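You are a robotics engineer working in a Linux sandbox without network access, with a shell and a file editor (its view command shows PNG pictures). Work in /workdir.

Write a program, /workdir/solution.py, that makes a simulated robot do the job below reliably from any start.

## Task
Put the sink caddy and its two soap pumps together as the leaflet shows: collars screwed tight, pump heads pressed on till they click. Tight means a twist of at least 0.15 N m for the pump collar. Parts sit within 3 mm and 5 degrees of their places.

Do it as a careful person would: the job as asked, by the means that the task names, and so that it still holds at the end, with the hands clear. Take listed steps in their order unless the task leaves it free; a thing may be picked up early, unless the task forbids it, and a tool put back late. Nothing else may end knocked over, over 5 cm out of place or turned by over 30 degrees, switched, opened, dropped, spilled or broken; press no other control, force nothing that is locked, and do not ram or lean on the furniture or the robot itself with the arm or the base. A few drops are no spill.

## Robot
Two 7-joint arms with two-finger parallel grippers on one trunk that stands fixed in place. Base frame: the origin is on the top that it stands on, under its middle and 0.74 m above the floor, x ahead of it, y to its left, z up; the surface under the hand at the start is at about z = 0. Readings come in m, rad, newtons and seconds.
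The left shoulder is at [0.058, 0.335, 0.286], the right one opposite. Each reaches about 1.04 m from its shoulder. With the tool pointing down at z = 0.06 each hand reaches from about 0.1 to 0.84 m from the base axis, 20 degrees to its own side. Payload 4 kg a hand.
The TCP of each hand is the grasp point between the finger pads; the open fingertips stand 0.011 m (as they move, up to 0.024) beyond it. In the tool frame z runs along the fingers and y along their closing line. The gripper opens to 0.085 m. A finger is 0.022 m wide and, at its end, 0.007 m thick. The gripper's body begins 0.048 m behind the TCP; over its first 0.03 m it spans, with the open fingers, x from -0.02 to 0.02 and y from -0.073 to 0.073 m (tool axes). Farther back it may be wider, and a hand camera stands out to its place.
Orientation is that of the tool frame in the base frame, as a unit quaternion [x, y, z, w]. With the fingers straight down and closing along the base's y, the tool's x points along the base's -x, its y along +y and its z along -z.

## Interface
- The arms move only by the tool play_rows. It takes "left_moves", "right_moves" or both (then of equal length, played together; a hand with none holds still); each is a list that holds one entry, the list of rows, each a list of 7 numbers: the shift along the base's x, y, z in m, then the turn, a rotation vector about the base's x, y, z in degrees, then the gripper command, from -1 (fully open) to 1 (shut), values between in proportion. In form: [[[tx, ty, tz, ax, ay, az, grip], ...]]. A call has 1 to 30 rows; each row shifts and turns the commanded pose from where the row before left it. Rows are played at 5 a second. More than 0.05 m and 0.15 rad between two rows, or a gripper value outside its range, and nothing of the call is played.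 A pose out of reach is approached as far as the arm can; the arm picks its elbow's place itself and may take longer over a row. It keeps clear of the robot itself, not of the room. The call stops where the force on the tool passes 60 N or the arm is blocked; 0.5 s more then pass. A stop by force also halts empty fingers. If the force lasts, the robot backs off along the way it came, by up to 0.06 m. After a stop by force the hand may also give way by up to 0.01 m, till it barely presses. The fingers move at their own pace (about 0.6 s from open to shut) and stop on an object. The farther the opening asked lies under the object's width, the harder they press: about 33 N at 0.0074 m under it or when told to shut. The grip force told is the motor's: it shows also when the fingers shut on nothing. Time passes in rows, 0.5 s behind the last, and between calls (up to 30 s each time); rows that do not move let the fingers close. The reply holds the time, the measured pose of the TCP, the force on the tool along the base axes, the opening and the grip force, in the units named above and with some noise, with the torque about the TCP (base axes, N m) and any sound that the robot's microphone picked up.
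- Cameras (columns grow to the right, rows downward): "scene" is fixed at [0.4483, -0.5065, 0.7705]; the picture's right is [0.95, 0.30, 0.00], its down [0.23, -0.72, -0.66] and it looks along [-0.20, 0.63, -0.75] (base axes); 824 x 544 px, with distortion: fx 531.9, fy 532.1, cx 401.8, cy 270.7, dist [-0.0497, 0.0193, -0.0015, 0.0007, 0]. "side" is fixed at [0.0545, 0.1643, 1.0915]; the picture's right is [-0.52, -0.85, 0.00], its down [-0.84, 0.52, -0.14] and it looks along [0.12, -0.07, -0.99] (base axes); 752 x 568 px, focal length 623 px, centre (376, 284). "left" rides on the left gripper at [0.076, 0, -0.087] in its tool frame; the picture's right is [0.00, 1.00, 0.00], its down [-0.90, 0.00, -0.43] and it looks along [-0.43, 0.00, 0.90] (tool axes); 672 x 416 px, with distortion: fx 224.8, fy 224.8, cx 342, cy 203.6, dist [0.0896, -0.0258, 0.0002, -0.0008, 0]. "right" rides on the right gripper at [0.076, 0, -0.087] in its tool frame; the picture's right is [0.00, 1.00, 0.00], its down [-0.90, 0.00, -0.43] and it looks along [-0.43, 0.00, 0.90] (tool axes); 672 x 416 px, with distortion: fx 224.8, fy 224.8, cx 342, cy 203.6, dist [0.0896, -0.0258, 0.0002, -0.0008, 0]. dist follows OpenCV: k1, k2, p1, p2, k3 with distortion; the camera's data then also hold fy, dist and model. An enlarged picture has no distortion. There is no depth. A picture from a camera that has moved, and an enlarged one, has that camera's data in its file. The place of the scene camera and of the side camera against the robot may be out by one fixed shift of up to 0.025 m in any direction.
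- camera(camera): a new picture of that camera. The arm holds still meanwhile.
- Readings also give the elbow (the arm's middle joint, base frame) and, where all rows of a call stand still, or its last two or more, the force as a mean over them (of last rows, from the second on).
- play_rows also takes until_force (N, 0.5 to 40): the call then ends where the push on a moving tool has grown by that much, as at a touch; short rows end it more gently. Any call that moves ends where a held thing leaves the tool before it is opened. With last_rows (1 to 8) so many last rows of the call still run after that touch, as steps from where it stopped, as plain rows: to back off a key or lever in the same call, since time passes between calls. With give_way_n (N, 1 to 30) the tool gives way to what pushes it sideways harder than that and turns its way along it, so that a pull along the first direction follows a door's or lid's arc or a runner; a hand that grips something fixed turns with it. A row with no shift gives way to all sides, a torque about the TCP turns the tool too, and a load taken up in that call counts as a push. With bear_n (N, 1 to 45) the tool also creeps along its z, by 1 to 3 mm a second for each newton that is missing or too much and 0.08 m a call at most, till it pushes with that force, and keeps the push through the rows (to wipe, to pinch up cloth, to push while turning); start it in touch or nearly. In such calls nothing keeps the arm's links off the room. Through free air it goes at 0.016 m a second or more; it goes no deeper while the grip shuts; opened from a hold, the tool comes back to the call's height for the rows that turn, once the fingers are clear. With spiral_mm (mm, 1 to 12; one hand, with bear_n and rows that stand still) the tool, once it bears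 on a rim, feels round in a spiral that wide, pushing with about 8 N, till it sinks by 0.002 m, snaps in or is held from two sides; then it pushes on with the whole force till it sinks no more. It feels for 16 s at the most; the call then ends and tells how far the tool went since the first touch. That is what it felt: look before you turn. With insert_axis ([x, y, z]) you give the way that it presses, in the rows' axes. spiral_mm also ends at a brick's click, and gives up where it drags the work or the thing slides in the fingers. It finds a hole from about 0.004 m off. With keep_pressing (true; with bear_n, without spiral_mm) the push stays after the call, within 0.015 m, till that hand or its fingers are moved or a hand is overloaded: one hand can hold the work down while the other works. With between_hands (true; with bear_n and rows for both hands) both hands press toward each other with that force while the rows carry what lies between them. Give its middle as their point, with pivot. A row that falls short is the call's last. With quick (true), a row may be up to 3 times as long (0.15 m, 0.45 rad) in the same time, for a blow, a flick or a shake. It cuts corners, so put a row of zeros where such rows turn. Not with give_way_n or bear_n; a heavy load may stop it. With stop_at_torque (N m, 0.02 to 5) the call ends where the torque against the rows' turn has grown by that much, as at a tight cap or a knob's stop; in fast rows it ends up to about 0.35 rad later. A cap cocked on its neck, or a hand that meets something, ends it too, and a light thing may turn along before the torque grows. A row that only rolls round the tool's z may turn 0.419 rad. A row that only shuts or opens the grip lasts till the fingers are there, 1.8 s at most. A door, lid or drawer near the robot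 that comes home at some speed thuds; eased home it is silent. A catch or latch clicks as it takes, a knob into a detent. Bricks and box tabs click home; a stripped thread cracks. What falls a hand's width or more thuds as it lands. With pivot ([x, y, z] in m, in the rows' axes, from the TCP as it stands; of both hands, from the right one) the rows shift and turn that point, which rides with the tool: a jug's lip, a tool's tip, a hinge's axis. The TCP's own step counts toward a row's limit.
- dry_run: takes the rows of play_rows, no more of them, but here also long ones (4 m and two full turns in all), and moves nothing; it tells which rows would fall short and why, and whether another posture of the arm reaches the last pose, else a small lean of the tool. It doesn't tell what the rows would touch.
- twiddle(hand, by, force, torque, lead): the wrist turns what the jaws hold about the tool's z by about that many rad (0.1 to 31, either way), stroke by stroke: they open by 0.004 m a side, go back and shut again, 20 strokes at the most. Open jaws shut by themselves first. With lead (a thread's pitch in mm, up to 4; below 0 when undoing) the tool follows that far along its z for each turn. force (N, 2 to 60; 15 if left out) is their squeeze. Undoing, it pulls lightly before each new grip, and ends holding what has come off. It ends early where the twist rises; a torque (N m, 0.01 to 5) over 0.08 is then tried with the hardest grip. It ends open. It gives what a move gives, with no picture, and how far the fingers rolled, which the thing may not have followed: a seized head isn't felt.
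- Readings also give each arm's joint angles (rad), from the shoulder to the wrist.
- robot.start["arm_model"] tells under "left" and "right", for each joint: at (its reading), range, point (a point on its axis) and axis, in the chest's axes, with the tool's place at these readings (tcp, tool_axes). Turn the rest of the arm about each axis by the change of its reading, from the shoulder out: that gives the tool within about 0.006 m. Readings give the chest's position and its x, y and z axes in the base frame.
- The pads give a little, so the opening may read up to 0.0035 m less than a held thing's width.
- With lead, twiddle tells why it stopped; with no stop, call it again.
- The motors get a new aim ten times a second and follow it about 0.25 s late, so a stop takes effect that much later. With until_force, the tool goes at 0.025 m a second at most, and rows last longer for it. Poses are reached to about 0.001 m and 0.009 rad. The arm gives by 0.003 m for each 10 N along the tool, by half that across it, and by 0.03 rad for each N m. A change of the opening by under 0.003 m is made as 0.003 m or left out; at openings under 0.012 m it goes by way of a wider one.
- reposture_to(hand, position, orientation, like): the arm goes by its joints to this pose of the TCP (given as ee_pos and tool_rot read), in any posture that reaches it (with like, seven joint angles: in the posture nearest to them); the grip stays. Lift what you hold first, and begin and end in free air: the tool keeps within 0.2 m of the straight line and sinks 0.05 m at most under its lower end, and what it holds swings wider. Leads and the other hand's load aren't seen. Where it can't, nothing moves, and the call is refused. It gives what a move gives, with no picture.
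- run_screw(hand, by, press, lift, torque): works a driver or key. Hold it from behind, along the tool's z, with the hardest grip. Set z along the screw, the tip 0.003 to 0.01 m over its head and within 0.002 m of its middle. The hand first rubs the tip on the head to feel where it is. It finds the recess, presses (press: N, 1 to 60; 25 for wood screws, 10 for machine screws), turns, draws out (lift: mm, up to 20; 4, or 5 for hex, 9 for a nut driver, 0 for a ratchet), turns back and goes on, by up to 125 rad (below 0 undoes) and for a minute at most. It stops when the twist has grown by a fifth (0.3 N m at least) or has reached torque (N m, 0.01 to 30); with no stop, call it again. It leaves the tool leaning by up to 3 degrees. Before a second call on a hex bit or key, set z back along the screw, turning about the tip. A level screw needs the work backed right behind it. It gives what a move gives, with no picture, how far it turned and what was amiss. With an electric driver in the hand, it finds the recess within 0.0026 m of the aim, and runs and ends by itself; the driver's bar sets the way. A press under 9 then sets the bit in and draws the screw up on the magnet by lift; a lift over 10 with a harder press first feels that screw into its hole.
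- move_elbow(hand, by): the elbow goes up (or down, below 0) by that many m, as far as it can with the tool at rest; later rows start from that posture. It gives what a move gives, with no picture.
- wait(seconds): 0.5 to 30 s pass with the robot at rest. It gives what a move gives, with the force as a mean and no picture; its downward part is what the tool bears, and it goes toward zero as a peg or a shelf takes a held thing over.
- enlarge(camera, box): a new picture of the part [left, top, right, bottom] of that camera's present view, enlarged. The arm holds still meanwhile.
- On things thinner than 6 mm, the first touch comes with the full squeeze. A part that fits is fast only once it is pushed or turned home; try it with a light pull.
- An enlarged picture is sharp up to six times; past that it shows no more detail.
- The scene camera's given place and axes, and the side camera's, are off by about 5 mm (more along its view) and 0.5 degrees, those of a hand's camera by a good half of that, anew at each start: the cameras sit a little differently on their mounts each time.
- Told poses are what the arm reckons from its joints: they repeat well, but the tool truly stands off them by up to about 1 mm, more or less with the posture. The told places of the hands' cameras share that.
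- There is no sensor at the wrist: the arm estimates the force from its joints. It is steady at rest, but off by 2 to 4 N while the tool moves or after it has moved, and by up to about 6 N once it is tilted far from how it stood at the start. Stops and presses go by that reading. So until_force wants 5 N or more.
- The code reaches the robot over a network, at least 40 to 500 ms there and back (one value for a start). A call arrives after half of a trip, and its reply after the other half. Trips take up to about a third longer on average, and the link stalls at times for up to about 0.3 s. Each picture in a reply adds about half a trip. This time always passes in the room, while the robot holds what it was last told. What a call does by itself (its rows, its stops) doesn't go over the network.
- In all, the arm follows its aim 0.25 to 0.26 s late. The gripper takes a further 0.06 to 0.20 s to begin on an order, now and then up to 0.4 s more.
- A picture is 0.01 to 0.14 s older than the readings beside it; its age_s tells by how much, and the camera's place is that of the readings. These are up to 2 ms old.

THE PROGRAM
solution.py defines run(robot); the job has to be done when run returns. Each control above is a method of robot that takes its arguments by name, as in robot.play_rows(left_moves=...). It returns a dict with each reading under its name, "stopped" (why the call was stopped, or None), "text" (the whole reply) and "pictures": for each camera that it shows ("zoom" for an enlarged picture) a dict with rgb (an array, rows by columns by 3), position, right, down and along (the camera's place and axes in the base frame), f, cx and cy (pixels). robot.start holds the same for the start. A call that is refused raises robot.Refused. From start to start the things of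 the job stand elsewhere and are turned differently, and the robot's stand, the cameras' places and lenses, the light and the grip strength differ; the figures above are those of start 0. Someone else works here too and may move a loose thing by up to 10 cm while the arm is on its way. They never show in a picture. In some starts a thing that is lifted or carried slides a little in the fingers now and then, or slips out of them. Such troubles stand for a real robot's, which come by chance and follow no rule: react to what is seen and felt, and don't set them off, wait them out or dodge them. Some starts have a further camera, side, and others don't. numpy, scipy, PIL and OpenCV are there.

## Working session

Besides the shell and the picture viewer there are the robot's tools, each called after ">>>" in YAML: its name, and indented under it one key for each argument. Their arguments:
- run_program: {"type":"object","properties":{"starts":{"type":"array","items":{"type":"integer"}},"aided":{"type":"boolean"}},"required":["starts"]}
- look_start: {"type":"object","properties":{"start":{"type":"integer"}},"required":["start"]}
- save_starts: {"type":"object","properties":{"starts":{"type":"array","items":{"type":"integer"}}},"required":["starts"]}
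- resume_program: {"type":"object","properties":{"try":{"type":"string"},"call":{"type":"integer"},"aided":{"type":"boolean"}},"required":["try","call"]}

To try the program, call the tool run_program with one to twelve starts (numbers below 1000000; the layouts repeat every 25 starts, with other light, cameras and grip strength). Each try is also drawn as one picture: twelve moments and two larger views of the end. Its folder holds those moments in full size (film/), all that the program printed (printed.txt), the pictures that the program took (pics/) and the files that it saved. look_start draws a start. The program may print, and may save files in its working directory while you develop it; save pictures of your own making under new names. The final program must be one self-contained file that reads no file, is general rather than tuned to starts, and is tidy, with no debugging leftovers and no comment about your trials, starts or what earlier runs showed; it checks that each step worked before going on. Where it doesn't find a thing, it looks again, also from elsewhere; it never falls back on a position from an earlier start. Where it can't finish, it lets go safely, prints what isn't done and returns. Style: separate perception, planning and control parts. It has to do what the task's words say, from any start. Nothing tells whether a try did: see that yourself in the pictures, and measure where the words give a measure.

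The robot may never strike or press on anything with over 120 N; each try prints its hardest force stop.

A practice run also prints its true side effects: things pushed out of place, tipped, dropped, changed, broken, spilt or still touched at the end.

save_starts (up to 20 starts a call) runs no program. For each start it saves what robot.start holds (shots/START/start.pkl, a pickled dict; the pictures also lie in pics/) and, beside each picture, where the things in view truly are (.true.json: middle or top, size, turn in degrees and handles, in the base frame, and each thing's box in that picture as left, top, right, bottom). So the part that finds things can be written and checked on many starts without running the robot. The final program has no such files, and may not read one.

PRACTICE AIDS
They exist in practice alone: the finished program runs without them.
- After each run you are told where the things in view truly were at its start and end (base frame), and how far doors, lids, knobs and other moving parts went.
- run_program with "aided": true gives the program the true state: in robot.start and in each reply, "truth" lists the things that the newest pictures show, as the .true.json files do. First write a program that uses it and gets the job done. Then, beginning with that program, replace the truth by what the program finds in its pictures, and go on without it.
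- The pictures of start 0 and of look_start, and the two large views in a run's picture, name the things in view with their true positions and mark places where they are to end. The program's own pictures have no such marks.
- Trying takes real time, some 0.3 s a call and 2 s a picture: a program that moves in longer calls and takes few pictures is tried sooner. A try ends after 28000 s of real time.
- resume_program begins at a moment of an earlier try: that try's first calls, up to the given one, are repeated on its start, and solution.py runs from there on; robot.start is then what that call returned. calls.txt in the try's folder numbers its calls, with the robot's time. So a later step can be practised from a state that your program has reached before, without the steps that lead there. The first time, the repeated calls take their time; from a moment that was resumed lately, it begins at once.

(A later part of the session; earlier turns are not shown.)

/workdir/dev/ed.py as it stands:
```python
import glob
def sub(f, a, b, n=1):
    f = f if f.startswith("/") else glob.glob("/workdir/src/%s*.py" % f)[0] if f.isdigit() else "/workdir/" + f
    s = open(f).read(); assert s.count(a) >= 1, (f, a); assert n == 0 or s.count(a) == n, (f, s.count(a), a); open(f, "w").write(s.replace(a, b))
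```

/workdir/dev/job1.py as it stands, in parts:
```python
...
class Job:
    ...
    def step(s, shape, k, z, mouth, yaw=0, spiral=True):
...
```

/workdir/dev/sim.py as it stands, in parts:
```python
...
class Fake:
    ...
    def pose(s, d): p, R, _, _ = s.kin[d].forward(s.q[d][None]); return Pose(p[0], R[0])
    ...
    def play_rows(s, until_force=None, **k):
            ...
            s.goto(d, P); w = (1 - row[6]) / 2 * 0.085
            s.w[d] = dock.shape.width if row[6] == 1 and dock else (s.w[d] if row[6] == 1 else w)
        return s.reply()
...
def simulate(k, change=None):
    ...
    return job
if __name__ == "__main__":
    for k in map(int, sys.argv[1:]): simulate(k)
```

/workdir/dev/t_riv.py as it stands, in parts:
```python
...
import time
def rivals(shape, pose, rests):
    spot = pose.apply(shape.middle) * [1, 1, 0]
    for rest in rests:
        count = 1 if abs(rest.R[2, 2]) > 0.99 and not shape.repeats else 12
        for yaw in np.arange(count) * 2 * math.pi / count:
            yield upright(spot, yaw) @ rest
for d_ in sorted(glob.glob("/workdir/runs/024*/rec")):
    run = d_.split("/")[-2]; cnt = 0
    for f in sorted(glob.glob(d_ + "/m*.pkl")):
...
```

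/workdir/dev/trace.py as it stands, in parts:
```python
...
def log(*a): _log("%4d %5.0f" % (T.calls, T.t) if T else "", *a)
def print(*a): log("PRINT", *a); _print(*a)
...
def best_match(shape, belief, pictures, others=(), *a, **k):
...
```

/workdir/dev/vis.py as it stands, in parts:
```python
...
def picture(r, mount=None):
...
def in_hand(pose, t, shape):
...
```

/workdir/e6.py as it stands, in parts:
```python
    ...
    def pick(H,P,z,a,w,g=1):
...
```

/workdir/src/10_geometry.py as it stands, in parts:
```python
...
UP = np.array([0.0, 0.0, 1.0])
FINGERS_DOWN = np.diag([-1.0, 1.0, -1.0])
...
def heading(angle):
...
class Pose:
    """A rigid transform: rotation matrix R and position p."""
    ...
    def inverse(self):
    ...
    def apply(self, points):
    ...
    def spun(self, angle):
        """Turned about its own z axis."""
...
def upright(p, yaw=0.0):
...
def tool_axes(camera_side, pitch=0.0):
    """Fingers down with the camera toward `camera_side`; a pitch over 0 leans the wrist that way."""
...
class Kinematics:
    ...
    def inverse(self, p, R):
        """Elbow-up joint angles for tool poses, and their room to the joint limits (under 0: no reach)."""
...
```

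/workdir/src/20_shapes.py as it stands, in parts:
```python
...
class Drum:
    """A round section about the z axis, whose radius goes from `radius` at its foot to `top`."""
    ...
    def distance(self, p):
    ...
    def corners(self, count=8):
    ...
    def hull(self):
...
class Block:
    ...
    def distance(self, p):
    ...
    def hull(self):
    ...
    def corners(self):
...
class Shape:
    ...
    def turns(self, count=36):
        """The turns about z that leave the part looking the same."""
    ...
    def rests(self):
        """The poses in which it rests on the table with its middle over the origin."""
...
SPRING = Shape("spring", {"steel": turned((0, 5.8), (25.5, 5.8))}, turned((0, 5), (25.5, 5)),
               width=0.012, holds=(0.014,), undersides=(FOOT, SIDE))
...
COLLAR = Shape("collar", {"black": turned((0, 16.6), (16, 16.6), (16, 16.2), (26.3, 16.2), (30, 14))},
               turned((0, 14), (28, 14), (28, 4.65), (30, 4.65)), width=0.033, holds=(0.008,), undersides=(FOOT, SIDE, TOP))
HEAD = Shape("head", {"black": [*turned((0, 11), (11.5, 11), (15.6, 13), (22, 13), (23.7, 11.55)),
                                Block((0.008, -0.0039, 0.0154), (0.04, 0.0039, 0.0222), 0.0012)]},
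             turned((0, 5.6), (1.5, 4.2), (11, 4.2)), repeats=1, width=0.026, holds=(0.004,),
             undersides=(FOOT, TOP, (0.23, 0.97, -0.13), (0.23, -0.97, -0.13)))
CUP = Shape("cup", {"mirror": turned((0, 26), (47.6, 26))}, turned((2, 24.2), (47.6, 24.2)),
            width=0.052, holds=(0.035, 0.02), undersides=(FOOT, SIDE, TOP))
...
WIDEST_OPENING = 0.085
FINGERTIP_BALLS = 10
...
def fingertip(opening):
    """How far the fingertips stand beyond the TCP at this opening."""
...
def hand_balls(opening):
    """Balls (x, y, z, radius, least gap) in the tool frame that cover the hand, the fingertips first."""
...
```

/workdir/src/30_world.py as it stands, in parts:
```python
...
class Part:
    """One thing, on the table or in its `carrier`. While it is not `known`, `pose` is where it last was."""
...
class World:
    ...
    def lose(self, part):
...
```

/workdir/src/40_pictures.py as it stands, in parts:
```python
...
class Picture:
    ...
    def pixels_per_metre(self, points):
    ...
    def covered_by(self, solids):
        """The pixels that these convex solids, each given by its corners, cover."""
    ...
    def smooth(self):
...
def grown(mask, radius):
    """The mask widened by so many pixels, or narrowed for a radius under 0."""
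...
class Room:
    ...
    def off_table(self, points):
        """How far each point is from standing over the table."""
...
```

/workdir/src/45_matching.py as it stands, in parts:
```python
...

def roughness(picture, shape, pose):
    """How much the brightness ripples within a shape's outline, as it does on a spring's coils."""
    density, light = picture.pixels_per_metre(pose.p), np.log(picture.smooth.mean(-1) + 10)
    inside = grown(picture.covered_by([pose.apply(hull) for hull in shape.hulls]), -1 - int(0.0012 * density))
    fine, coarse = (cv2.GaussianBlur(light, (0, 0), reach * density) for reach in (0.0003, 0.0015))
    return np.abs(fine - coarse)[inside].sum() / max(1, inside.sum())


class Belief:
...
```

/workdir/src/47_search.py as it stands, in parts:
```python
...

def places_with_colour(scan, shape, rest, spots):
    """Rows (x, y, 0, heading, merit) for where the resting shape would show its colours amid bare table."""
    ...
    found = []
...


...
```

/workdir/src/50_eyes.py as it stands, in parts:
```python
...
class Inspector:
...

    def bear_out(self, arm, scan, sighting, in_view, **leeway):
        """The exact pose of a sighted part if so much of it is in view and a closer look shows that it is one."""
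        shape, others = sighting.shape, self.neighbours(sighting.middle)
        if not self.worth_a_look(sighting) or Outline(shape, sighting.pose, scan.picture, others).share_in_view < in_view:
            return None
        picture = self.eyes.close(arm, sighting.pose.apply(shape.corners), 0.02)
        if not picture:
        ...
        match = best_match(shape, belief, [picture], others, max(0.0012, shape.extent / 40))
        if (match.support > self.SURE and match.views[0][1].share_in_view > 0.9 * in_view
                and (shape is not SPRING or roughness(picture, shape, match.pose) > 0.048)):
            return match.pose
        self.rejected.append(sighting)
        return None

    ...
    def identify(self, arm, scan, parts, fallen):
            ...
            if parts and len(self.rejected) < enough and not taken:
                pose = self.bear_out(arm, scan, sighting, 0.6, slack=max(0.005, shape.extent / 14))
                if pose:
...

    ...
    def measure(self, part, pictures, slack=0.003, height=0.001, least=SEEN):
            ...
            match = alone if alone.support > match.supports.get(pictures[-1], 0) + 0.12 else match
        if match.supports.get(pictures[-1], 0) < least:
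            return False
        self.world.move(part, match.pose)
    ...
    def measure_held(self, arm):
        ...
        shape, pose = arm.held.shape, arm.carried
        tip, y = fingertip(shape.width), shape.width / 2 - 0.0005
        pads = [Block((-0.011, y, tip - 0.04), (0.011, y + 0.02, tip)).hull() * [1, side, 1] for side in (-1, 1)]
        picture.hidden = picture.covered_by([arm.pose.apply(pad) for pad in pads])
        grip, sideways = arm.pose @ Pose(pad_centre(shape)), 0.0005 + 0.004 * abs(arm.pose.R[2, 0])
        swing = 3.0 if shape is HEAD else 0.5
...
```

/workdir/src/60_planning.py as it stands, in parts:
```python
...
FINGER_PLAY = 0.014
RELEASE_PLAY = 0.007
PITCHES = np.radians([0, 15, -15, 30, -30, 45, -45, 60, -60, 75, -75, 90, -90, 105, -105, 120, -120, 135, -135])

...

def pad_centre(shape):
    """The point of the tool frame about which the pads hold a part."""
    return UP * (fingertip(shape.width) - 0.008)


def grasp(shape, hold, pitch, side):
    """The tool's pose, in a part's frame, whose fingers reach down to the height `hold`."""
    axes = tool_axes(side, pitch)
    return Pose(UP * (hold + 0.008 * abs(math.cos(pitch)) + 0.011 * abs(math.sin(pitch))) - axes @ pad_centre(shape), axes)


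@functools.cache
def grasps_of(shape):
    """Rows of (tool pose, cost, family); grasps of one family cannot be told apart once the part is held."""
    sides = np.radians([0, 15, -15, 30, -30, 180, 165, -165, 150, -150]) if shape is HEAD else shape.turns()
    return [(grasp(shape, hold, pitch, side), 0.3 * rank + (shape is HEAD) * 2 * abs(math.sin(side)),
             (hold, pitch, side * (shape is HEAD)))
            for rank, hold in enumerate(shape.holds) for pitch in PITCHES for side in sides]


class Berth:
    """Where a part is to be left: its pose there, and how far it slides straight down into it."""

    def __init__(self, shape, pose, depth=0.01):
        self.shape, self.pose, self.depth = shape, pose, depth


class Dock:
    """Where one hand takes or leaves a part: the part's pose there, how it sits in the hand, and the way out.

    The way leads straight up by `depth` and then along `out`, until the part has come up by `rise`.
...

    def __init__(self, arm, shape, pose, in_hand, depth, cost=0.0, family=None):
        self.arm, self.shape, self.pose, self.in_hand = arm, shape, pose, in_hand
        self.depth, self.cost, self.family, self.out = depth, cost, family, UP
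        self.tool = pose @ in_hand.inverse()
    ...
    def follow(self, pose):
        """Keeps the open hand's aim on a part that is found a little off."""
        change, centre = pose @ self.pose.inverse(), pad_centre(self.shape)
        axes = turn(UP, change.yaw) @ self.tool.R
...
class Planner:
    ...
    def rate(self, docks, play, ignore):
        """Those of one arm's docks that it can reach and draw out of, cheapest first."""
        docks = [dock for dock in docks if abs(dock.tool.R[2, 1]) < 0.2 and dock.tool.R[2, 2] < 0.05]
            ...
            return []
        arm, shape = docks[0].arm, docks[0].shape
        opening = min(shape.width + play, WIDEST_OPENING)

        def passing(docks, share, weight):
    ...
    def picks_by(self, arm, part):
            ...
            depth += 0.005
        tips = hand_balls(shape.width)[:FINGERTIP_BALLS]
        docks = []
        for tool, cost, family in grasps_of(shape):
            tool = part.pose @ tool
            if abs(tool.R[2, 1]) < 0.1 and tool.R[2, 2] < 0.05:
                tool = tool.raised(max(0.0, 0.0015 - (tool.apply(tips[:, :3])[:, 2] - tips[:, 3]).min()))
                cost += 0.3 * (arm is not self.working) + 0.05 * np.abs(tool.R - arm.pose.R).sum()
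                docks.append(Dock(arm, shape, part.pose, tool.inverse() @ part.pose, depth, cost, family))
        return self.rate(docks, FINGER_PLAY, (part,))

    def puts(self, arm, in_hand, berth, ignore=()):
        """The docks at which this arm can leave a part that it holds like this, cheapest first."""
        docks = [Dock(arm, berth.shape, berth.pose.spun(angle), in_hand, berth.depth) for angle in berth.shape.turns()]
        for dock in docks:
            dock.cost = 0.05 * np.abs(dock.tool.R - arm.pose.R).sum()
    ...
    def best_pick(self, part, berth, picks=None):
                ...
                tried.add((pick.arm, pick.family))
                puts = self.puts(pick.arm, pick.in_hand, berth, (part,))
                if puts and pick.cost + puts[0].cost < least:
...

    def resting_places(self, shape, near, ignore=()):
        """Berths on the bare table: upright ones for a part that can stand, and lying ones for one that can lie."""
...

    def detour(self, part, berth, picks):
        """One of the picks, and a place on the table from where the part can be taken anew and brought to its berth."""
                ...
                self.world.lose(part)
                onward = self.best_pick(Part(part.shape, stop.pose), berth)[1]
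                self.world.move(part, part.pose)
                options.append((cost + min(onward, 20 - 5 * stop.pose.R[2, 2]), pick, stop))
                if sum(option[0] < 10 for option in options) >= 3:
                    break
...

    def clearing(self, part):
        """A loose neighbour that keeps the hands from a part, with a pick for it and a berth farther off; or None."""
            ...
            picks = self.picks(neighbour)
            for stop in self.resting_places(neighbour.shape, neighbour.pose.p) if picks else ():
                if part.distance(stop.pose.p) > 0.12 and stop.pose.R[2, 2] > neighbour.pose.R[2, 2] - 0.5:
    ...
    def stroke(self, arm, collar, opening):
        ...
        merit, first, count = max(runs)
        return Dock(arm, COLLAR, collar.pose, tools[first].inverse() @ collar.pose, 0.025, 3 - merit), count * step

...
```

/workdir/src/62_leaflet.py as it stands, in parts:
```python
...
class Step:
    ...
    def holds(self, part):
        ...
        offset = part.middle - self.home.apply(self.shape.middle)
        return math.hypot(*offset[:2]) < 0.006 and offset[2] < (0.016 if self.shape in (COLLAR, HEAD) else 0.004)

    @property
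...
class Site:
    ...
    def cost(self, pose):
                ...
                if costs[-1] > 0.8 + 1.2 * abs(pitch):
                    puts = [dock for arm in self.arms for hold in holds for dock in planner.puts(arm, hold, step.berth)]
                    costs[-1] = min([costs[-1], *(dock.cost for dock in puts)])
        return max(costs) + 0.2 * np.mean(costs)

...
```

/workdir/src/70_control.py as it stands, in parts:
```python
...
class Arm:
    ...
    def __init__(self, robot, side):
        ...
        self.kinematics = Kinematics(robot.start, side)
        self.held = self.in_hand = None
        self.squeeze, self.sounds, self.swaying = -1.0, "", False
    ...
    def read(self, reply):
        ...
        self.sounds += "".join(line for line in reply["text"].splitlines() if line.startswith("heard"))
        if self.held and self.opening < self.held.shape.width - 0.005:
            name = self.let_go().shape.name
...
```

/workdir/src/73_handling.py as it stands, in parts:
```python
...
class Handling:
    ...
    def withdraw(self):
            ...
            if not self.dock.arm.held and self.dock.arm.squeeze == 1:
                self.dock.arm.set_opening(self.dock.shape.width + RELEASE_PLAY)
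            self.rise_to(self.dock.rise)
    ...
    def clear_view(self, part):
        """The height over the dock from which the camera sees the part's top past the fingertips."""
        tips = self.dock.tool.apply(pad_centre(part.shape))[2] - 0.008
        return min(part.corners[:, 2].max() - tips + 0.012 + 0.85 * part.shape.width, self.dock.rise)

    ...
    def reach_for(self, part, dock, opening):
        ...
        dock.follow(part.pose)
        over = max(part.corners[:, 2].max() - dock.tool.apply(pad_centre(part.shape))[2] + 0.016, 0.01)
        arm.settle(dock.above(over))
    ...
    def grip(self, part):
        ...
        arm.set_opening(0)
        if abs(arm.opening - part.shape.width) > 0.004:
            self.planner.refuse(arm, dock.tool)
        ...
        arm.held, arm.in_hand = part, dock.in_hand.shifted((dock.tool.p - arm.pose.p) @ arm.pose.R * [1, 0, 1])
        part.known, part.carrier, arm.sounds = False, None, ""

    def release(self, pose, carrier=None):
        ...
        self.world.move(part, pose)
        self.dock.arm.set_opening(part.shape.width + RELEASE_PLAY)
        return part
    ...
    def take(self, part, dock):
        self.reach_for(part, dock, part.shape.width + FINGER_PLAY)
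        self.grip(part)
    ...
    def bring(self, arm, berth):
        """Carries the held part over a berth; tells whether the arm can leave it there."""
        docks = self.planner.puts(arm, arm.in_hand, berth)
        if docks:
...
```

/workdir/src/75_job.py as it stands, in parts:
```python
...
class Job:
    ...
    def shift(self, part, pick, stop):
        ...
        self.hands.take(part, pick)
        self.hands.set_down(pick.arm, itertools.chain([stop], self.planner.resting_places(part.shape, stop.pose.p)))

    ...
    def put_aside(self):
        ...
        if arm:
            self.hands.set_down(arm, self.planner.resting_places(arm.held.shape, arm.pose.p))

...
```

```bash
cd /workdir/dev; cp -r ../src ../tmp/src_024; python3 - <<'E'
from ed import sub
# ---- perception
sub("45", '''def roughness(picture, shape, pose):
    """How much the brightness ripples within a shape's outline, as it does on a spring's coils."""
    density, light = picture.pixels_per_metre(pose.p), np.log(picture.smooth.mean(-1) + 10)
    inside = grown(picture.covered_by([pose.apply(hull) for hull in shape.hulls]), -1 - int(0.0012 * density))
    fine, coarse = (cv2.GaussianBlur(light, (0, 0), reach * density) for reach in (0.0003, 0.0015))
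    return np.abs(fine - coarse)[inside].sum() / max(1, inside.sum())
''', '''def roughness(picture, corners, fine, coarse):
    """How much the brightness ripples, between two sizes, within the outline of some corners; None if it is hidden."""
    density, light = picture.pixels_per_metre(corners.mean(0)), np.log(picture.smooth.mean(-1) + 10)
    inside = grown(picture.covered_by([corners]), -1 - int(0.0012 * density))
    ripples = np.abs(np.subtract(*(cv2.GaussianBlur(light, (0, 0), size * density) for size in (fine, coarse))))
    shown = inside & ~picture.hidden
    return ripples[shown].mean() if shown.sum() > 0.7 * inside.sum() else None


def shows_coils(picture, pose):
    """Whether what has the outline of a spring is one."""
    return (roughness(picture, pose.apply(SPRING.hulls[0]), 0.0003, 0.0015) or 0) > 0.048


def is_upended(picture, pose):
    """Whether a standing cup is the other way up than this pose has it: its bottom is smoother than its inside."""
    top = upright(pose.apply(CUP.middle) + CUP.middle).apply(Drum(0, 0.001, 0.0215).hull())
    ripple = roughness(picture, top, 0.0004, 0.0012)
    return ripple is not None and pose.R[2, 2] * np.sign(ripple - 0.004) < -0.9
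''')
sub("47", '''def places_with_colour(''', '''def rivals(shape, pose, rests):
    """The poses in which a part may lie if it is at the same spot as in this one."""
    for rest in rests:
        for yaw in np.arange(12 if shape.repeats or abs(rest.R[2, 2]) < 0.99 else 1) * math.pi / 6:
            yield upright(pose.apply(shape.middle) * [1, 1, 0], yaw) @ rest


def places_with_colour(''')
sub("50", '''    def bear_out(self, arm, scan, sighting, in_view, **leeway):
        """The exact pose of a sighted part if so much of it is in view and a closer look shows that it is one."""
''', '''    def bear_out(self, arm, scan, sighting, in_view, rests=(), **leeway):
        """The exact pose of a sighted part if so much of it is in view and a closer look shows that it is one.

        A part that looks much the same from all sides is also tried in each of the `rests`, turned every way."""
''')
sub("50", '''sighting.pose.apply(shape.corners), 0.02)''', '''sighting.pose.apply(shape.corners), 0.03 if shape is HEAD else 0.02)''')
sub("50", '''        if (match.support > self.SURE and match.views[0][1].share_in_view > 0.9 * in_view
                and (shape is not SPRING or roughness(picture, shape, match.pose) > 0.048)):
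            return match.pose
''', '''        for pose in rivals(shape, match.pose, rests) if shape in (HEAD, COLLAR, CUP) and match.support > 0.4 else ():
            rival = best_match(shape, Belief.resting(shape, pose, 0.005), [picture], others, 0.0016, tries=1)
            match = max(match, rival, key=lambda choice: choice.support)
        if (match.support > self.SURE and match.views[0][1].share_in_view > 0.9 * in_view
                and (shape is not SPRING or shows_coils(picture, match.pose))):
            upended = shape is CUP and is_upended(picture, match.pose)
            return match.pose @ Pose(2 * shape.middle, FINGERS_DOWN) if upended else match.pose
''')
sub("50", "sighting, 0.6, slack=", "sighting, 0.6, rests, slack=")
sub("50", '''        if match.supports.get(pictures[-1], 0) < least:
''', '''        if match.supports.get(pictures[-1], 0) < least or part.shape is CUP and is_upended(pictures[-1], match.pose):
''')
sub("50", '''        tip, y = fingertip(shape.width), shape.width / 2 - 0.0005
''', '''        tip, y = fingertip(arm.span), arm.span / 2 - 0.0005
''')
sub("50", "Pose(pad_centre(shape))", "Pose(pad_centre(arm.span))")
sub("62", '''        return math.hypot(*offset[:2]) < 0.006 and offset[2] < (0.016 if self.shape in (COLLAR, HEAD) else 0.004)
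''', '''        proud = 0.016 if self.shape in (COLLAR, HEAD) else 0.004
        return math.hypot(*offset[:2]) < 0.006 and offset[2] < proud and part.pose.lean < 0.3
''')
# ---- grasps
sub("60", '''def pad_centre(shape):
    """The point of the tool frame about which the pads hold a part."""
    return UP * (fingertip(shape.width) - 0.008)


def grasp(shape, hold, pitch, side):
    """The tool's pose, in a part's frame, whose fingers reach down to the height `hold`."""
    axes = tool_axes(side, pitch)
    return Pose(UP * (hold + 0.008 * abs(math.cos(pitch)) + 0.011 * abs(math.sin(pitch))) - axes @ pad_centre(shape), axes)


@functools.cache
def grasps_of(shape):
    """Rows of (tool pose, cost, family); grasps of one family cannot be told apart once the part is held."""
    sides = np.radians([0, 15, -15, 30, -30, 180, 165, -165, 150, -150]) if shape is HEAD else shape.turns()
    return [(grasp(shape, hold, pitch, side), 0.3 * rank + (shape is HEAD) * 2 * abs(math.sin(side)),
             (hold, pitch, side * (shape is HEAD)))
            for rank, hold in enumerate(shape.holds) for pitch in PITCHES for side in sides]


class Berth:
    """Where a part is to be left: its pose there, and how far it slides straight down into it."""

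    def __init__(self, shape, pose, depth=0.01):
        self.shape, self.pose, self.depth = shape, pose, depth


class Dock:
    """Where one hand takes or leaves a part: the part's pose there, how it sits in the hand, and the way out.
''', '''def pad_centre(width):
    """The point of the tool frame about which the pads hold a part of this width."""
    return UP * (fingertip(width) - 0.008)


def grasp(shape, hold, pitch, side):
    """The tool's pose, in a part's frame, whose fingers reach down to the height `hold`."""
    axes, height = tool_axes(side, pitch), hold + 0.008 * abs(math.cos(pitch)) + 0.011 * abs(math.sin(pitch))
    return Pose(UP * height - axes @ pad_centre(shape.width), axes)


def righting_grasps():
    """A fallen head cannot be stood up in its usual grasp. It is rolled from its top onto a flank by its skirt,
    and from there onto its foot while it is pinched from end to end. Rows are (tool pose, width)."""
    for flank, way in itertools.product((1, -1), repeat=2):
        down = flank * math.atan2(*HEAD.undersides[2][1::-1])
        for width, pitch, (along, across, height) in ((0.022, 135, (0, 0.002, 0.005)), (0.053, 45, (0.0135, 0.0032, 0.011))):
            axes = tool_axes(down + math.pi * (way > 0), way * math.radians(pitch))
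            tips = along * heading(down - flank * math.pi / 2) + across * heading(down) + height * UP
            yield Pose(tips - axes[:, 2] * fingertip(width), axes), width


@functools.cache
def grasps_of(shape):
    """Rows of (tool pose, width, cost, family); grasps of one family cannot be told apart once the part is held."""
    sides = np.radians([0, 15, -15, 30, -30, 180, 165, -165, 150, -150]) if shape is HEAD else shape.turns()
    rows = [(grasp(shape, hold, pitch, side), shape.width, 0.3 * rank + (shape is HEAD) * 2 * abs(math.sin(side)),
             (hold, pitch, side * (shape is HEAD)))
            for rank, hold in enumerate(shape.holds) for pitch in PITCHES for side in sides]
    return rows + [(*row, 2.0, family) for family, row in enumerate(righting_grasps()) if shape is HEAD]


class Berth:
    """Where a part is to be left: its pose there, and how far it slides straight down into it if it is a seat."""

    def __init__(self, shape, pose, depth=None):
        self.shape, self.pose, self.depth, self.is_seat = shape, pose, depth or 0.01, depth is not None


class Dock:
    """Where one hand takes or leaves a part: its pose there, how it sits in the hand and across what width, and the way out.
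''')
sub("60", '''    def __init__(self, arm, shape, pose, in_hand, depth, cost=0.0, family=None):
        self.arm, self.shape, self.pose, self.in_hand = arm, shape, pose, in_hand
''', '''    def __init__(self, arm, shape, pose, in_hand, width, depth, cost=0.0, family=None):
        self.arm, self.shape, self.pose, self.in_hand, self.width = arm, shape, pose, in_hand, width
''')
sub("60", "pose @ self.pose.inverse(), pad_centre(self.shape)", "pose @ self.pose.inverse(), pad_centre(self.width)")
sub("60", '''        """Those of one arm's docks that it can reach and draw out of, cheapest first."""''', '''        """Those of one arm's docks of one width that it can reach and draw out of, cheapest first."""''')
sub("60", '''        arm, shape = docks[0].arm, docks[0].shape
        opening = min(shape.width + play, WIDEST_OPENING)
''', '''        arm, opening = docks[0].arm, min(docks[0].width + play, WIDEST_OPENING)
''')
sub("60", '''        tips = hand_balls(shape.width)[:FINGERTIP_BALLS]
        docks = []
        for tool, cost, family in grasps_of(shape):
            tool = part.pose @ tool
            if abs(tool.R[2, 1]) < 0.1 and tool.R[2, 2] < 0.05:
                tool''', '''        docks = {}
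        for tool, width, cost, family in grasps_of(shape):
            tool = part.pose @ tool
            if abs(tool.R[2, 1]) < 0.1 and tool.R[2, 2] < 0.05:
                tips = hand_balls(width)[:FINGERTIP_BALLS]
                tool''')
sub("60", '''                docks.append(Dock(arm, shape, part.pose, tool.inverse() @ part.pose, depth, cost, family))
        return self.rate(docks, FINGER_PLAY, (part,))

    def puts(self, arm, in_hand, berth, ignore=()):
        """The docks at which this arm can leave a part that it holds like this, cheapest first."""
        docks = [Dock(arm, berth.shape, berth.pose.spun(angle), in_hand, berth.depth) for angle in berth.shape.turns()]
''', '''                dock = Dock(arm, shape, part.pose, tool.inverse() @ part.pose, width, depth, cost, family)
                docks.setdefault(width, []).append(dock)
        return [dock for alike in docks.values() for dock in self.rate(alike, FINGER_PLAY, (part,))]

    def puts(self, arm, in_hand, width, berth, ignore=()):
        """The docks at which this arm can leave a part that it holds like this, cheapest first."""
        docks = [Dock(arm, berth.shape, berth.pose.spun(angle), in_hand, width, berth.depth)
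                 for angle in berth.shape.turns() if width == berth.shape.width or not berth.is_seat]
''')
sub("60", "self.puts(pick.arm, pick.in_hand, berth, (part,))", "self.puts(pick.arm, pick.in_hand, pick.width, berth, (part,))")
sub("60", '''                onward = self.best_pick(Part(part.shape, stop.pose), berth)[1]
                self.world.move(part, part.pose)
                options.append((cost + min(onward, 20 - 5 * stop.pose.R[2, 2]), pick, stop))
''', '''                options.append((cost + self.prospect(Part(part.shape, stop.pose), berth), pick, stop))
                self.world.move(part, part.pose)
''')
sub("60", '''    def detour(self, part, berth, picks):''', '''    def prospect(self, part, berth):
        """The cost of bringing a part to its berth; where that takes another stop, a guess from how it could be stood up."""
        picks = self.picks(part)
        righting = min((pick.cost for pick in picks if pick.in_hand.R[2, 2] < -0.6), default=20)
        return min(self.best_pick(part, berth, picks)[1], 15 + righting - 5 * part.pose.R[2, 2])

    def detour(self, part, berth, picks):''')
sub("60", "Dock(arm, COLLAR, collar.pose, tools[first].inverse() @ collar.pose, 0.025, 3 - merit), count * step", "Dock(arm, COLLAR, collar.pose, tools[first].inverse() @ collar.pose, COLLAR.width, 0.025, 3 - merit), count * step")
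sub("62", '''                    puts = [dock for arm in self.arms for hold in holds for dock in planner.puts(arm, hold, step.berth)]
''', '''                    puts = [dock for arm in self.arms for hold in holds
                            for dock in planner.puts(arm, hold, step.shape.width, step.berth)]
''')
sub("70", "self.held = self.in_hand = None", "self.held = self.in_hand = self.span = None")
sub("70", "self.opening < self.held.shape.width - 0.005", "self.opening < self.span - 0.005")
sub("73", "self.dock.arm.set_opening(self.dock.shape.width + RELEASE_PLAY)", "self.dock.arm.set_opening(self.dock.width + RELEASE_PLAY)")
sub("73", "tips = self.dock.tool.apply(pad_centre(part.shape))[2] - 0.008", "tips = self.dock.tool.apply(pad_centre(self.dock.width))[2] - 0.008")
sub("73", "0.85 * part.shape.width", "0.85 * self.dock.width")
sub("73", "dock.tool.apply(pad_centre(part.shape))[2] + 0.016", "dock.tool.apply(pad_centre(dock.width))[2] + 0.016")
sub("73", "abs(arm.opening - part.shape.width) > 0.004", "abs(arm.opening - dock.width) > 0.004")
sub("73", "        part.known, part.carrier, arm.sounds = False, None, \"\"", "        arm.span, arm.sounds = dock.width, \"\"\n        part.known, part.carrier = False, None")
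sub("73", "self.dock.arm.set_opening(part.shape.width + RELEASE_PLAY)", "self.dock.arm.set_opening(self.dock.width + RELEASE_PLAY)")
sub("73", "self.reach_for(part, dock, part.shape.width + FINGER_PLAY)", "self.reach_for(part, dock, dock.width + FINGER_PLAY)")
sub("73", "self.planner.puts(arm, arm.in_hand, berth)", "self.planner.puts(arm, arm.in_hand, arm.span, berth)")
sub("dev/sim.py", "dock.shape.width", "dock.width")
E
grep -n "hand_balls" ../src/*.py; cat > t_grip.py <<'E'
from tr import *
# contact regions and table clearance of the righting grasps
pts = np.random.default_rng(0).uniform(HEAD.corners.min(0) - 0.001, HEAD.corners.max(0) + 0.001, (600000, 3)); pts = pts[HEAD.distance(pts) < 0]
for tool, w in righting_grasps():
    q = tool.inverse().apply(pts); tip = fingertip(w)
    pad = (np.abs(q[:, 0]) < 0.011) & (q[:, 2] < tip) & (np.abs(q[:, 0]) - 0.005 < (tip - q[:, 2]) * 6 / 6.5)
    y = q[pad, 1]; out = []
    for s in (1, -1):
        c = q[pad][s * y > (s * y).max() - 0.0004]; out.append("y %.1f x %.1f..%.1f back %.1f..%.1f" % (*(1000 * np.array([(s * y).max(), c[:, 0].min(), c[:, 0].max(), (tip - c[:, 2]).min(), (tip - c[:, 2]).max()])),))
    b = hand_balls(w)
    cl = ["%.1f(%.0f,%.2f)" % (1000 * ((r @ tool).apply(b[:10, :3])[:, 2] - b[:10, 3]).min(), math.degrees(math.acos(-(r @ tool).R[2, 2])), (r @ tool).R[2, 1]) for r in HEAD.rests]
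    print(w, out, cl)
E
python3 t_grip.py
```

```text
../src/20_shapes.py:230:def hand_balls(opening):
../src/60_planning.py:109:        balls = hand_balls(opening)
../src/60_planning.py:199:                tips = hand_balls(width)[:FINGERTIP_BALLS]
0.022 ['y 11.0 x -5.4..3.7 back 0.0..6.6', 'y 11.0 x -5.6..3.9 back 0.0..6.4'] ['-14.7(135,0.00)', '12.4(45,0.00)', '2.3(52,0.00)', '-13.7(136,0.45)']
0.053 ['y 26.5 x -7.0..0.7 back 3.3..11.6', 'y 26.0 x -9.6..-5.7 back 1.5..5.6'] ['4.7(45,0.00)', '-7.0(135,0.00)', '3.9(38,0.00)', '-23.3(122,0.45)']
0.022 ['y 11.0 x -3.9..5.6 back 0.0..6.4', 'y 11.0 x -3.7..5.4 back 0.0..6.6'] ['-14.7(135,0.00)', '12.4(45,-0.00)', '2.3(52,-0.00)', '-13.7(136,-0.45)']
0.053 ['y 26.0 x 5.7..9.6 back 1.5..5.6', 'y 26.5 x -0.7..7.0 back 3.3..11.6'] ['4.7(45,0.00)', '-7.0(135,-0.00)', '3.9(38,-0.00)', '-23.3(122,-0.45)']
0.022 ['y 11.0 x -5.0..3.7 back 0.0..6.3', 'y 11.0 x -5.4..3.3 back 0.0..6.6'] ['-14.7(135,0.00)', '12.4(45,-0.00)', '-13.7(136,-0.45)', '2.3(52,-0.00)']
0.053 ['y 26.0 x -9.8..-5.9 back 1.7..5.5', 'y 26.5 x -7.0..0.7 back 3.6..12.0'] ['4.7(45,0.00)', '-7.0(135,-0.00)', '-23.3(122,-0.45)', '3.9(38,-0.00)']
0.022 ['y 11.0 x -3.3..5.4 back 0.0..6.6', 'y 11.0 x -3.7..5.0 back 0.0..6.3'] ['-14.7(135,0.00)', '12.4(45,0.00)', '-13.7(136,0.45)', '2.3(52,0.00)']
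0.053 ['y 26.5 x -0.7..7.0 back 3.6..12.0', 'y 26.0 x 5.9..9.8 back 1.7..5.5'] ['4.7(45,0.00)', '-7.0(135,0.00)', '-23.3(122,0.45)', '3.9(38,0.00)']
```

```bash
cd /workdir/dev; python3 - <<'E'
from ed import sub
sub("60", "(0.0135, 0.0032, 0.011)", "(0.0135, 0.0047, 0.0098)")
E
python3 t_grip.py | head -2; ls ../tmp/room*.pkl | tr '\n' ' '; cat > sim_rest.py <<'E'
"""sim: one step from a fallen part at a random spot near the way between its place and the caddy"""
from sim import *
import sim
def case(k, index, rest, seed):
    rng = np.random.default_rng(seed)
    def change(job):
        def carry_out():
            job.place_caddy()
            for step in job.steps[:index]:
                part = step.part = job.spares(step)[0]; part.carrier = step.carrier; job.world.move(part, step.home); step.done = True
            step = job.steps[index]; spares = job.spares(step); part = spares[0]
            for other in spares[1:]: job.world.parts.remove(other)
            start = part.pose.p * [1, 1, 0]; part.carrier = None; part.known = False
            for _ in range(300):
                spot = start + rng.uniform() ** 2 * (step.home.p * [1, 1, 0] - start) + np.r_[rng.normal(size=2) * 0.04, 0]
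                pose = upright(spot, rng.uniform(0, 6.3)) @ step.shape.rests[rest]
                if job.world.distance(pose.apply(step.shape.corners)).min() > 0.001 and job.world.room.off_table(spot) == 0: break
            job.world.move(part, pose); gap = job.world.distance(part.corners, (part,)).min()
            print("CASE", k, step.name, "rest", rest, "seed", seed, spot[:2], "gap %.3f" % gap, end=" ")
            job.search = lambda: (_ for _ in ()).throw(Trouble("lost"))
            job.ATTEMPTS = 2
            job.persist(job.next_step); print("OK", end=" ")
        job.carry_out = carry_out; job.stand_clear = lambda: None
    simulate(k, change)
CASES = dict(bottle=(1, 1), barrel=(3, 0), spring=(5, 1), plunger=(7, 1), collar_side=(9, 1), collar_top=(9, 2), head_top=(11, 1), head_side=(11, 2), head_side2=(11, 3), cup_side=(12, 1), cup_top=(12, 2), brush=(13, 1))
if __name__ == "__main__":
    for name in sys.argv[1].split(","):
        for a in sys.argv[2:]:
            k, seed = map(int, (a + ":0").split(":")[:2]); case(k, *CASES[name], seed + 100 * k)
E
export OMP_NUM_THREADS=1; (timeout 550 python3 sim_rest.py head_top 0 1 2 3 4 6 7 8 > ../tmp/a.txt 2>&1 & timeout 550 python3 sim_rest.py head_side 0 1 2 3 4 6 7 8 9 10 > ../tmp/b.txt 2>&1; wait); cat ../tmp/a.txt ../tmp/b.txt
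```

```text
0.022 ['y 11.0 x -5.4..3.7 back 0.0..6.6', 'y 11.0 x -5.6..3.9 back 0.0..6.4'] ['-14.7(135,0.00)', '12.4(45,0.00)', '2.3(52,0.00)', '-13.7(136,0.45)']
0.053 ['y 26.5 x -6.8..0.9 back 5.2..13.5', 'y 26.0 x -10.3..-5.5 back 2.5..7.5'] ['3.5(45,0.00)', '-5.8(135,0.00)', '2.2(38,0.00)', '-22.1(122,0.45)']
../tmp/room0.pkl ../tmp/room1.pkl ../tmp/room10.pkl ../tmp/room11.pkl ../tmp/room2.pkl ../tmp/room3.pkl ../tmp/room4.pkl ../tmp/room5.pkl ../tmp/room6.pkl ../tmp/room7.pkl ../tmp/room8.pkl ../tmp/room9.pkl CASE 0 head for the green bottle rest 1 seed 0 [0.433 0.113] gap 0.009 Setback: no hand can get at the head for the green bottle.
Setback: lost.
FAILED too many setbacks
0 done 11 t 0 cpu 9 {'rows': 0, 'repost': 0} parked 0
    
CASE 1 head for the green bottle rest 1 seed 100 [ 0.242 -0.488] gap 0.006 Setback: no hand can get at the head for the green bottle.
Setback: lost.
FAILED too many setbacks
1 done 11 t 0 cpu 11 {'rows': 0, 'repost': 0} parked 0
    
CASE 2 head for the green bottle rest 1 seed 200 [ 0.318 -0.528] gap 0.057 OK 2 done 12 t 105 cpu 22 {'rows': 0, 'repost': 5} parked 1
    head:r-45(4.0) +head:r52(2.1) head:r38(3.7) +head:r-45(1.6) head:r-30(1.9) +head:r-30(1.7)
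CASE 3 head for the green bottle rest 1 seed 300 [0.189 0.032] gap 0.002 Setback: no hand can get at the head for the green bottle.
Setback: lost.
FAILED too many setbacks
3 done 11 t 0 cpu 10 {'rows': 0, 'repost': 0} parked 0
    
CASE 4 head for the green bottle rest 1 seed 400 [ 0.343 -0.018] gap 0.100 OK 4 done 12 t 107 cpu 24 {'rows': 0, 'repost': 6} parked 1
    head:l-45(4.0) +head:l52(1.6) head:l38(3.3) +head:l-45(1.5) head:l-15(0.7) +head:l-15(1.5)
CASE 6 head for the green bottle rest 1 seed 600 [ 0.244 -0.821] gap 0.075 OK 6 done 12 t 112 cpu 16 {'rows': 0, 'repost': 8} parked 1
    head:r-45(5.8) +head:r52(1.5) head:r38(3.2) +head:r-45(1.6) head:r-15(0.7) +head:r-15(1.1)
CASE 7 head for the green bottle rest 1 seed 700 [ 0.039 -0.438] gap 0.044 Setback: no hand can get at the head for the green bottle.
Setback: lost.
FAILED too many setbacks
7 done 11 t 40 cpu 10 {'rows': 0, 'repost': 2} parked 1
    cadd:r-45(2.6) +cadd:r-45(1.7)
CASE 8 head for the green bottle rest 1 seed 800 [ 0.466 -0.403] gap 0.100 OK 8 done 12 t 143 cpu 21 {'rows': 0, 'repost': 8} parked 1
    head:l-45(3.9) +head:l52(1.4) head:r38(3.7) +head:r-45(1.7) head:l0(0.4) +head:l0(1.9)
CASE 0 head for the green bottle rest 2 seed 0 [0.446 0.061] gap 0.013 OK 0 done 12 t 136 cpu 15 {'rows': 0, 'repost': 9} parked 1
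    head:l52(4.9) +head:l52(1.4) head:r-38(4.2) +head:r45(1.5) head:l0(0.4) +head:l0(0.8)
CASE 1 head for the green bottle rest 2 seed 100 [ 0.242 -0.488] gap 0.013 Setback: no hand can get at the head for the green bottle.
Setback: lost.
FAILED too many setbacks
1 done 11 t 0 cpu 11 {'rows': 0, 'repost': 0} parked 0
    
CASE 2 head for the green bottle rest 2 seed 200 [ 0.318 -0.528] gap 0.032 Setback: no hand can get at the head for the green bottle.
Setback: lost.
FAILED too many setbacks
2 done 11 t 0 cpu 11 {'rows': 0, 'repost': 0} parked 0
    
CASE 3 head for the green bottle rest 2 seed 300 [0.2   0.018] gap 0.018 Setback: no hand can get at the head for the green bottle.
Setback: lost.
FAILED too many setbacks
3 done 11 t 0 cpu 10 {'rows': 0, 'repost': 0} parked 0
    
CASE 4 head for the green bottle rest 2 seed 400 [ 0.343 -0.018] gap 0.100 OK 4 done 12 t 71 cpu 20 {'rows': 0, 'repost': 3} parked 1
    head:l38(4.7) +head:l-45(2.1) head:l-15(0.8) +head:l-15(1.5)
CASE 6 head for the green bottle rest 2 seed 600 [ 0.244 -0.821] gap 0.074 OK 6 done 12 t 74 cpu 11 {'rows': 0, 'repost': 5} parked 1
    head:r38(3.3) +head:r-45(1.5) head:r0(0.3) +head:r0(1.8)
CASE 7 head for the green bottle rest 2 seed 700 [ 0.039 -0.438] gap 0.043 Setback: no hand can get at the head for the green bottle.
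Setback: lost.
FAILED too many setbacks
7 done 11 t 40 cpu 10 {'rows': 0, 'repost': 2} parked 1
    cadd:r-45(2.6) +cadd:r-45(1.7)
CASE 8 head for the green bottle rest 2 seed 800 [ 0.466 -0.403] gap 0.100 OK 8 done 12 t 76 cpu 15 {'rows': 0, 'repost': 3} parked 1
    head:l38(3.4) +head:l-45(1.7) head:l0(0.3) +head:l0(1.8)
CASE 9 head for the green bottle rest 2 seed 900 [ 0.392 -0.271] gap 0.064 OK 9 done 12 t 75 cpu 12 {'rows': 0, 'repost': 3} parked 1
    head:l-38(3.6) +head:l45(2.3) head:l0(0.5) +head:l0(1.0)
CASE 10 head for the green bottle rest 2 seed 1000 [ 0.178 -0.728] gap 0.008 OK 10 done 12 t 75 cpu 31 {'rows': 0, 'repost': 3} parked 1
    head:r-38(4.9) +head:r45(1.5) head:r15(0.7) +head:r15(2.4)
```

```bash
cd /workdir/dev; python3 - <<'E'
from ed import sub
import re
s = open("/workdir/src/60_planning.py").read()
a = s.index("def righting_grasps():"); b = s.index("@functools.cache\ndef grasps_of")
s = s[:a] + '''def righting_grasps():
    """A fallen head cannot be stood up in its usual grasp. It is rolled from its top onto a flank by its skirt,
    and from there onto its foot while it is pinched from end to end. Rows are (tool pose, width)."""
    def reaching(point, beyond, width, side, pitch):
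        axes = tool_axes(side, math.radians(pitch))
        return Pose(point + axes[:, 2] * (beyond - fingertip(width)), axes), width

    for down in (math.atan2(y, x) for x, y, _ in HEAD.undersides[2:]):
        between_ends = 0.0135 * heading(down - math.copysign(math.pi / 2, down)) + 0.0027 * heading(down) + 0.019 * UP
        for side, sign in ((down, -1), (down + math.pi, 1)):
            for pitch in range(90, 165, 15):
                yield reaching(UP * (0.001 + 0.007 * math.cos(math.radians(pitch)) ** 2), 0.004, 0.022, side, sign * pitch)
            for pitch in range(15, 120, 15):
                yield reaching(between_ends, 0.008, 0.053, side, sign * pitch)
    for side in np.arange(12) * math.pi / 6:
        yield reaching(UP * 0.004, 0.008, 0.022, side, 180)


''' + s[b:]
a = s.index("    def resting_places("); b = s.index("    def clearing(")
s = s[:a] + '''    def resting_places(self, part, near):
        """Berths on the bare table: upright ones for a part that can stand, and lying ones for one that can lie."""
        shape = part.shape
        rests = [rest for rest in shape.rests if rest.R[2, 2] > -0.9 or part.pose.R[2, 2] < -0.9]
        for spot in itertools.islice(self.free_spots(near, min(shape.extent + 0.02, 0.07), (part,)), 14):
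            for rest in rests:
                for yaw in [0.0] if abs(rest.R[2, 2]) > 0.99 and shape.repeats in (0, 4) else np.arange(6) * math.pi / 3:
                    pose = upright(spot, yaw) @ rest
                    if self.world.distance(pose.apply(shape.corners), (part,)).min() > 0.012:
                        yield Berth(shape, pose)

    def prospect(self, part, berth, picks):
        """The cost of bringing a part to its berth. Where that takes more stops, it is guessed from how nearly
        a hand can take the part by its top."""
        guess = 32 + min((pick.cost + 20 * pick.in_hand.R[2, 2] for pick in picks), default=40)
        return min(self.best_pick(part, berth, picks)[1], guess)

    def detour(self, part, berth, picks):
        """One of the picks, and a place on the table from where the part can be taken anew and brought to its berth."""
        options, wanted = [], max(self.prospect(part, berth, picks) - 3, 10)
        for stop in self.resting_places(part, (part.pose.p + berth.pose.p) / 2) if picks else ():
            pick, cost = self.best_pick(part, stop, picks)
            if pick:
                self.world.lose(part)
                there = Part(part.shape, stop.pose)
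                options.append((cost + self.prospect(there, berth, self.picks(there)), pick, stop))
                self.world.move(part, part.pose)
                if sum(option[0] < wanted for option in options) >= 3 or len(options) > 100:
                    break
        return min(options, key=lambda option: option[0])[1:] if options else (None, None)

''' + s[b:]
open("/workdir/src/60_planning.py", "w").write(s)
sub("60", "self.resting_places(neighbour.shape, neighbour.pose.p)", "self.resting_places(neighbour, neighbour.pose.p)")
sub("75", "self.planner.resting_places(part.shape, stop.pose.p)", "self.planner.resting_places(part, stop.pose.p)")
sub("75", "self.planner.resting_places(arm.held.shape, arm.pose.p)", "self.planner.resting_places(arm.held, arm.pose.p)")
sub("60", "105, -105, 120, -120, 135, -135])", "105, -105, 120, -120, 135, -135,\n                      150, -150, 180])")
sub("60", "            for rank, hold in enumerate(shape.holds) for pitch in PITCHES for side in sides]", "            for rank, hold in enumerate(shape.holds) for pitch in PITCHES for side in sides\n            if shape is not HEAD or abs(pitch) < 1.6]")
E
python3 t_grip.py | head -14; grep -n "def free_spots" -A10 ../src/60_planning.py
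```

```text
0.022 ['y 11.0 x -1.0..10.8 back 1.3..6.9', 'y 11.0 x -1.0..11.0 back 1.2..7.5'] ['-11.0(90,0.00)', '10.7(90,-0.00)', '6.1(7,-0.00)', '-12.6(152,-0.45)']
0.022 ['y 11.0 x -2.0..8.7 back 0.2..6.7', 'y 11.0 x -1.8..8.6 back 0.6..6.8'] ['-12.7(105,0.00)', '11.4(75,-0.00)', '4.3(22,-0.00)', '-12.4(153,-0.45)']
0.022 ['y 11.0 x -3.6..7.4 back 0.1..7.2', 'y 11.0 x -3.4..7.1 back 0.0..7.5'] ['-13.1(120,0.00)', '10.7(60,-0.00)', '2.8(37,-0.00)', '-12.9(146,-0.45)']
0.022 ['y 11.0 x -5.0..5.9 back 0.1..8.7', 'y 11.0 x -4.8..6.3 back 0.0..8.9'] ['-12.4(135,0.00)', '10.0(45,-0.00)', '1.7(52,-0.00)', '-12.7(136,-0.45)']
0.022 ['y 11.0 x -5.4..5.0 back 0.0..10.4', 'y 11.0 x -5.2..5.0 back 0.1..10.5'] ['-11.0(150,0.00)', '9.8(30,-0.00)', '1.1(67,-0.00)', '-11.8(124,-0.45)']
0.053 ['y 26.0 x 2.4..5.2 back 4.0..9.7', 'y 26.5 x -6.1..0.8 back 4.7..12.2'] ['9.2(15,0.00)', '-8.4(165,-0.00)', '-1.5(68,-0.00)', '-17.1(96,-0.45)']
0.053 ['y 26.0 x 1.4..5.4 back 3.2..8.5', 'y 26.5 x -6.2..1.2 back 4.9..12.7'] ['7.9(30,0.00)', '-9.1(150,-0.00)', '-1.5(53,-0.00)', '-18.0(109,-0.45)']
0.053 ['y 26.0 x 0.4..5.2 back 2.6..7.6', 'y 26.5 x -6.0..1.7 back 5.3..13.6'] ['7.0(45,0.00)', '-9.4(135,-0.00)', '-1.0(38,-0.00)', '-18.4(122,-0.45)']
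0.053 ['y 26.0 x -0.7..4.6 back 2.4..6.7', 'y 26.5 x -5.5..2.1 back 5.9..14.0'] ['6.8(60,0.00)', '-9.1(120,-0.00)', '0.1(23,-0.00)', '-18.5(135,-0.45)']
0.053 ['y 26.0 x -1.9..3.8 back 2.6..5.9', 'y 26.5 x -4.7..2.5 back 6.7..14.1'] ['7.1(75,0.00)', '-8.4(105,-0.00)', '1.7(8,-0.00)', '-18.1(145,-0.45)']
0.053 ['y 26.0 x -3.1..2.8 back 2.6..5.2', 'y 26.5 x -4.0..3.4 back 7.5..13.7'] ['7.0(90,0.00)', '-7.3(90,-0.00)', '1.8(7,-0.00)', '-17.2(152,-0.45)']
0.053 ['y 26.0 x -4.0..1.7 back 2.8..5.6', 'y 26.5 x -3.3..4.2 back 7.2..14.1'] ['5.9(105,0.00)', '-7.2(75,-0.00)', '0.2(22,-0.00)', '-17.1(153,-0.45)']
0.022 ['y 11.0 x -11.0..1.0 back 1.2..7.5', 'y 11.0 x -10.8..1.0 back 1.3..6.9'] ['-11.0(90,0.00)', '10.7(90,0.00)', '6.1(7,0.00)', '-12.6(152,0.45)']
0.022 ['y 11.0 x -8.6..1.8 back 0.6..6.8', 'y 11.0 x -8.7..2.0 back 0.2..6.7'] ['-12.7(105,0.00)', '11.4(75,0.00)', '4.3(22,0.00)', '-12.4(153,0.45)']
234:    def free_spots(self, near, radius, ignore=()):
235-        """Points of the bare table with this much room around them; open ones near a point come first."""
236-        room = self.world.room
237-        spots = room.ground[::3, ::3][(grown(room.hull, -8) & grown(room.bare, 4))[::3, ::3]]
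238-        gap = np.minimum(self.world.distance(spots + UP * 0.015, ignore), self.world.distance(spots + UP * 0.1, ignore))
239-        cost = np.where(gap > radius, np.linalg.norm((spots - near)[:, :2], axis=1) - 4 * gap, np.inf)
240-        while cost.min() < np.inf:
241-            spot = spots[cost.argmin()]
242-            cost[np.linalg.norm(spots - spot, axis=1) < 0.07] = np.inf
243-            yield spot
244-Exception ignored on flushing sys.stdout:
BrokenPipeError: [Errno 32] Broken pipe
```

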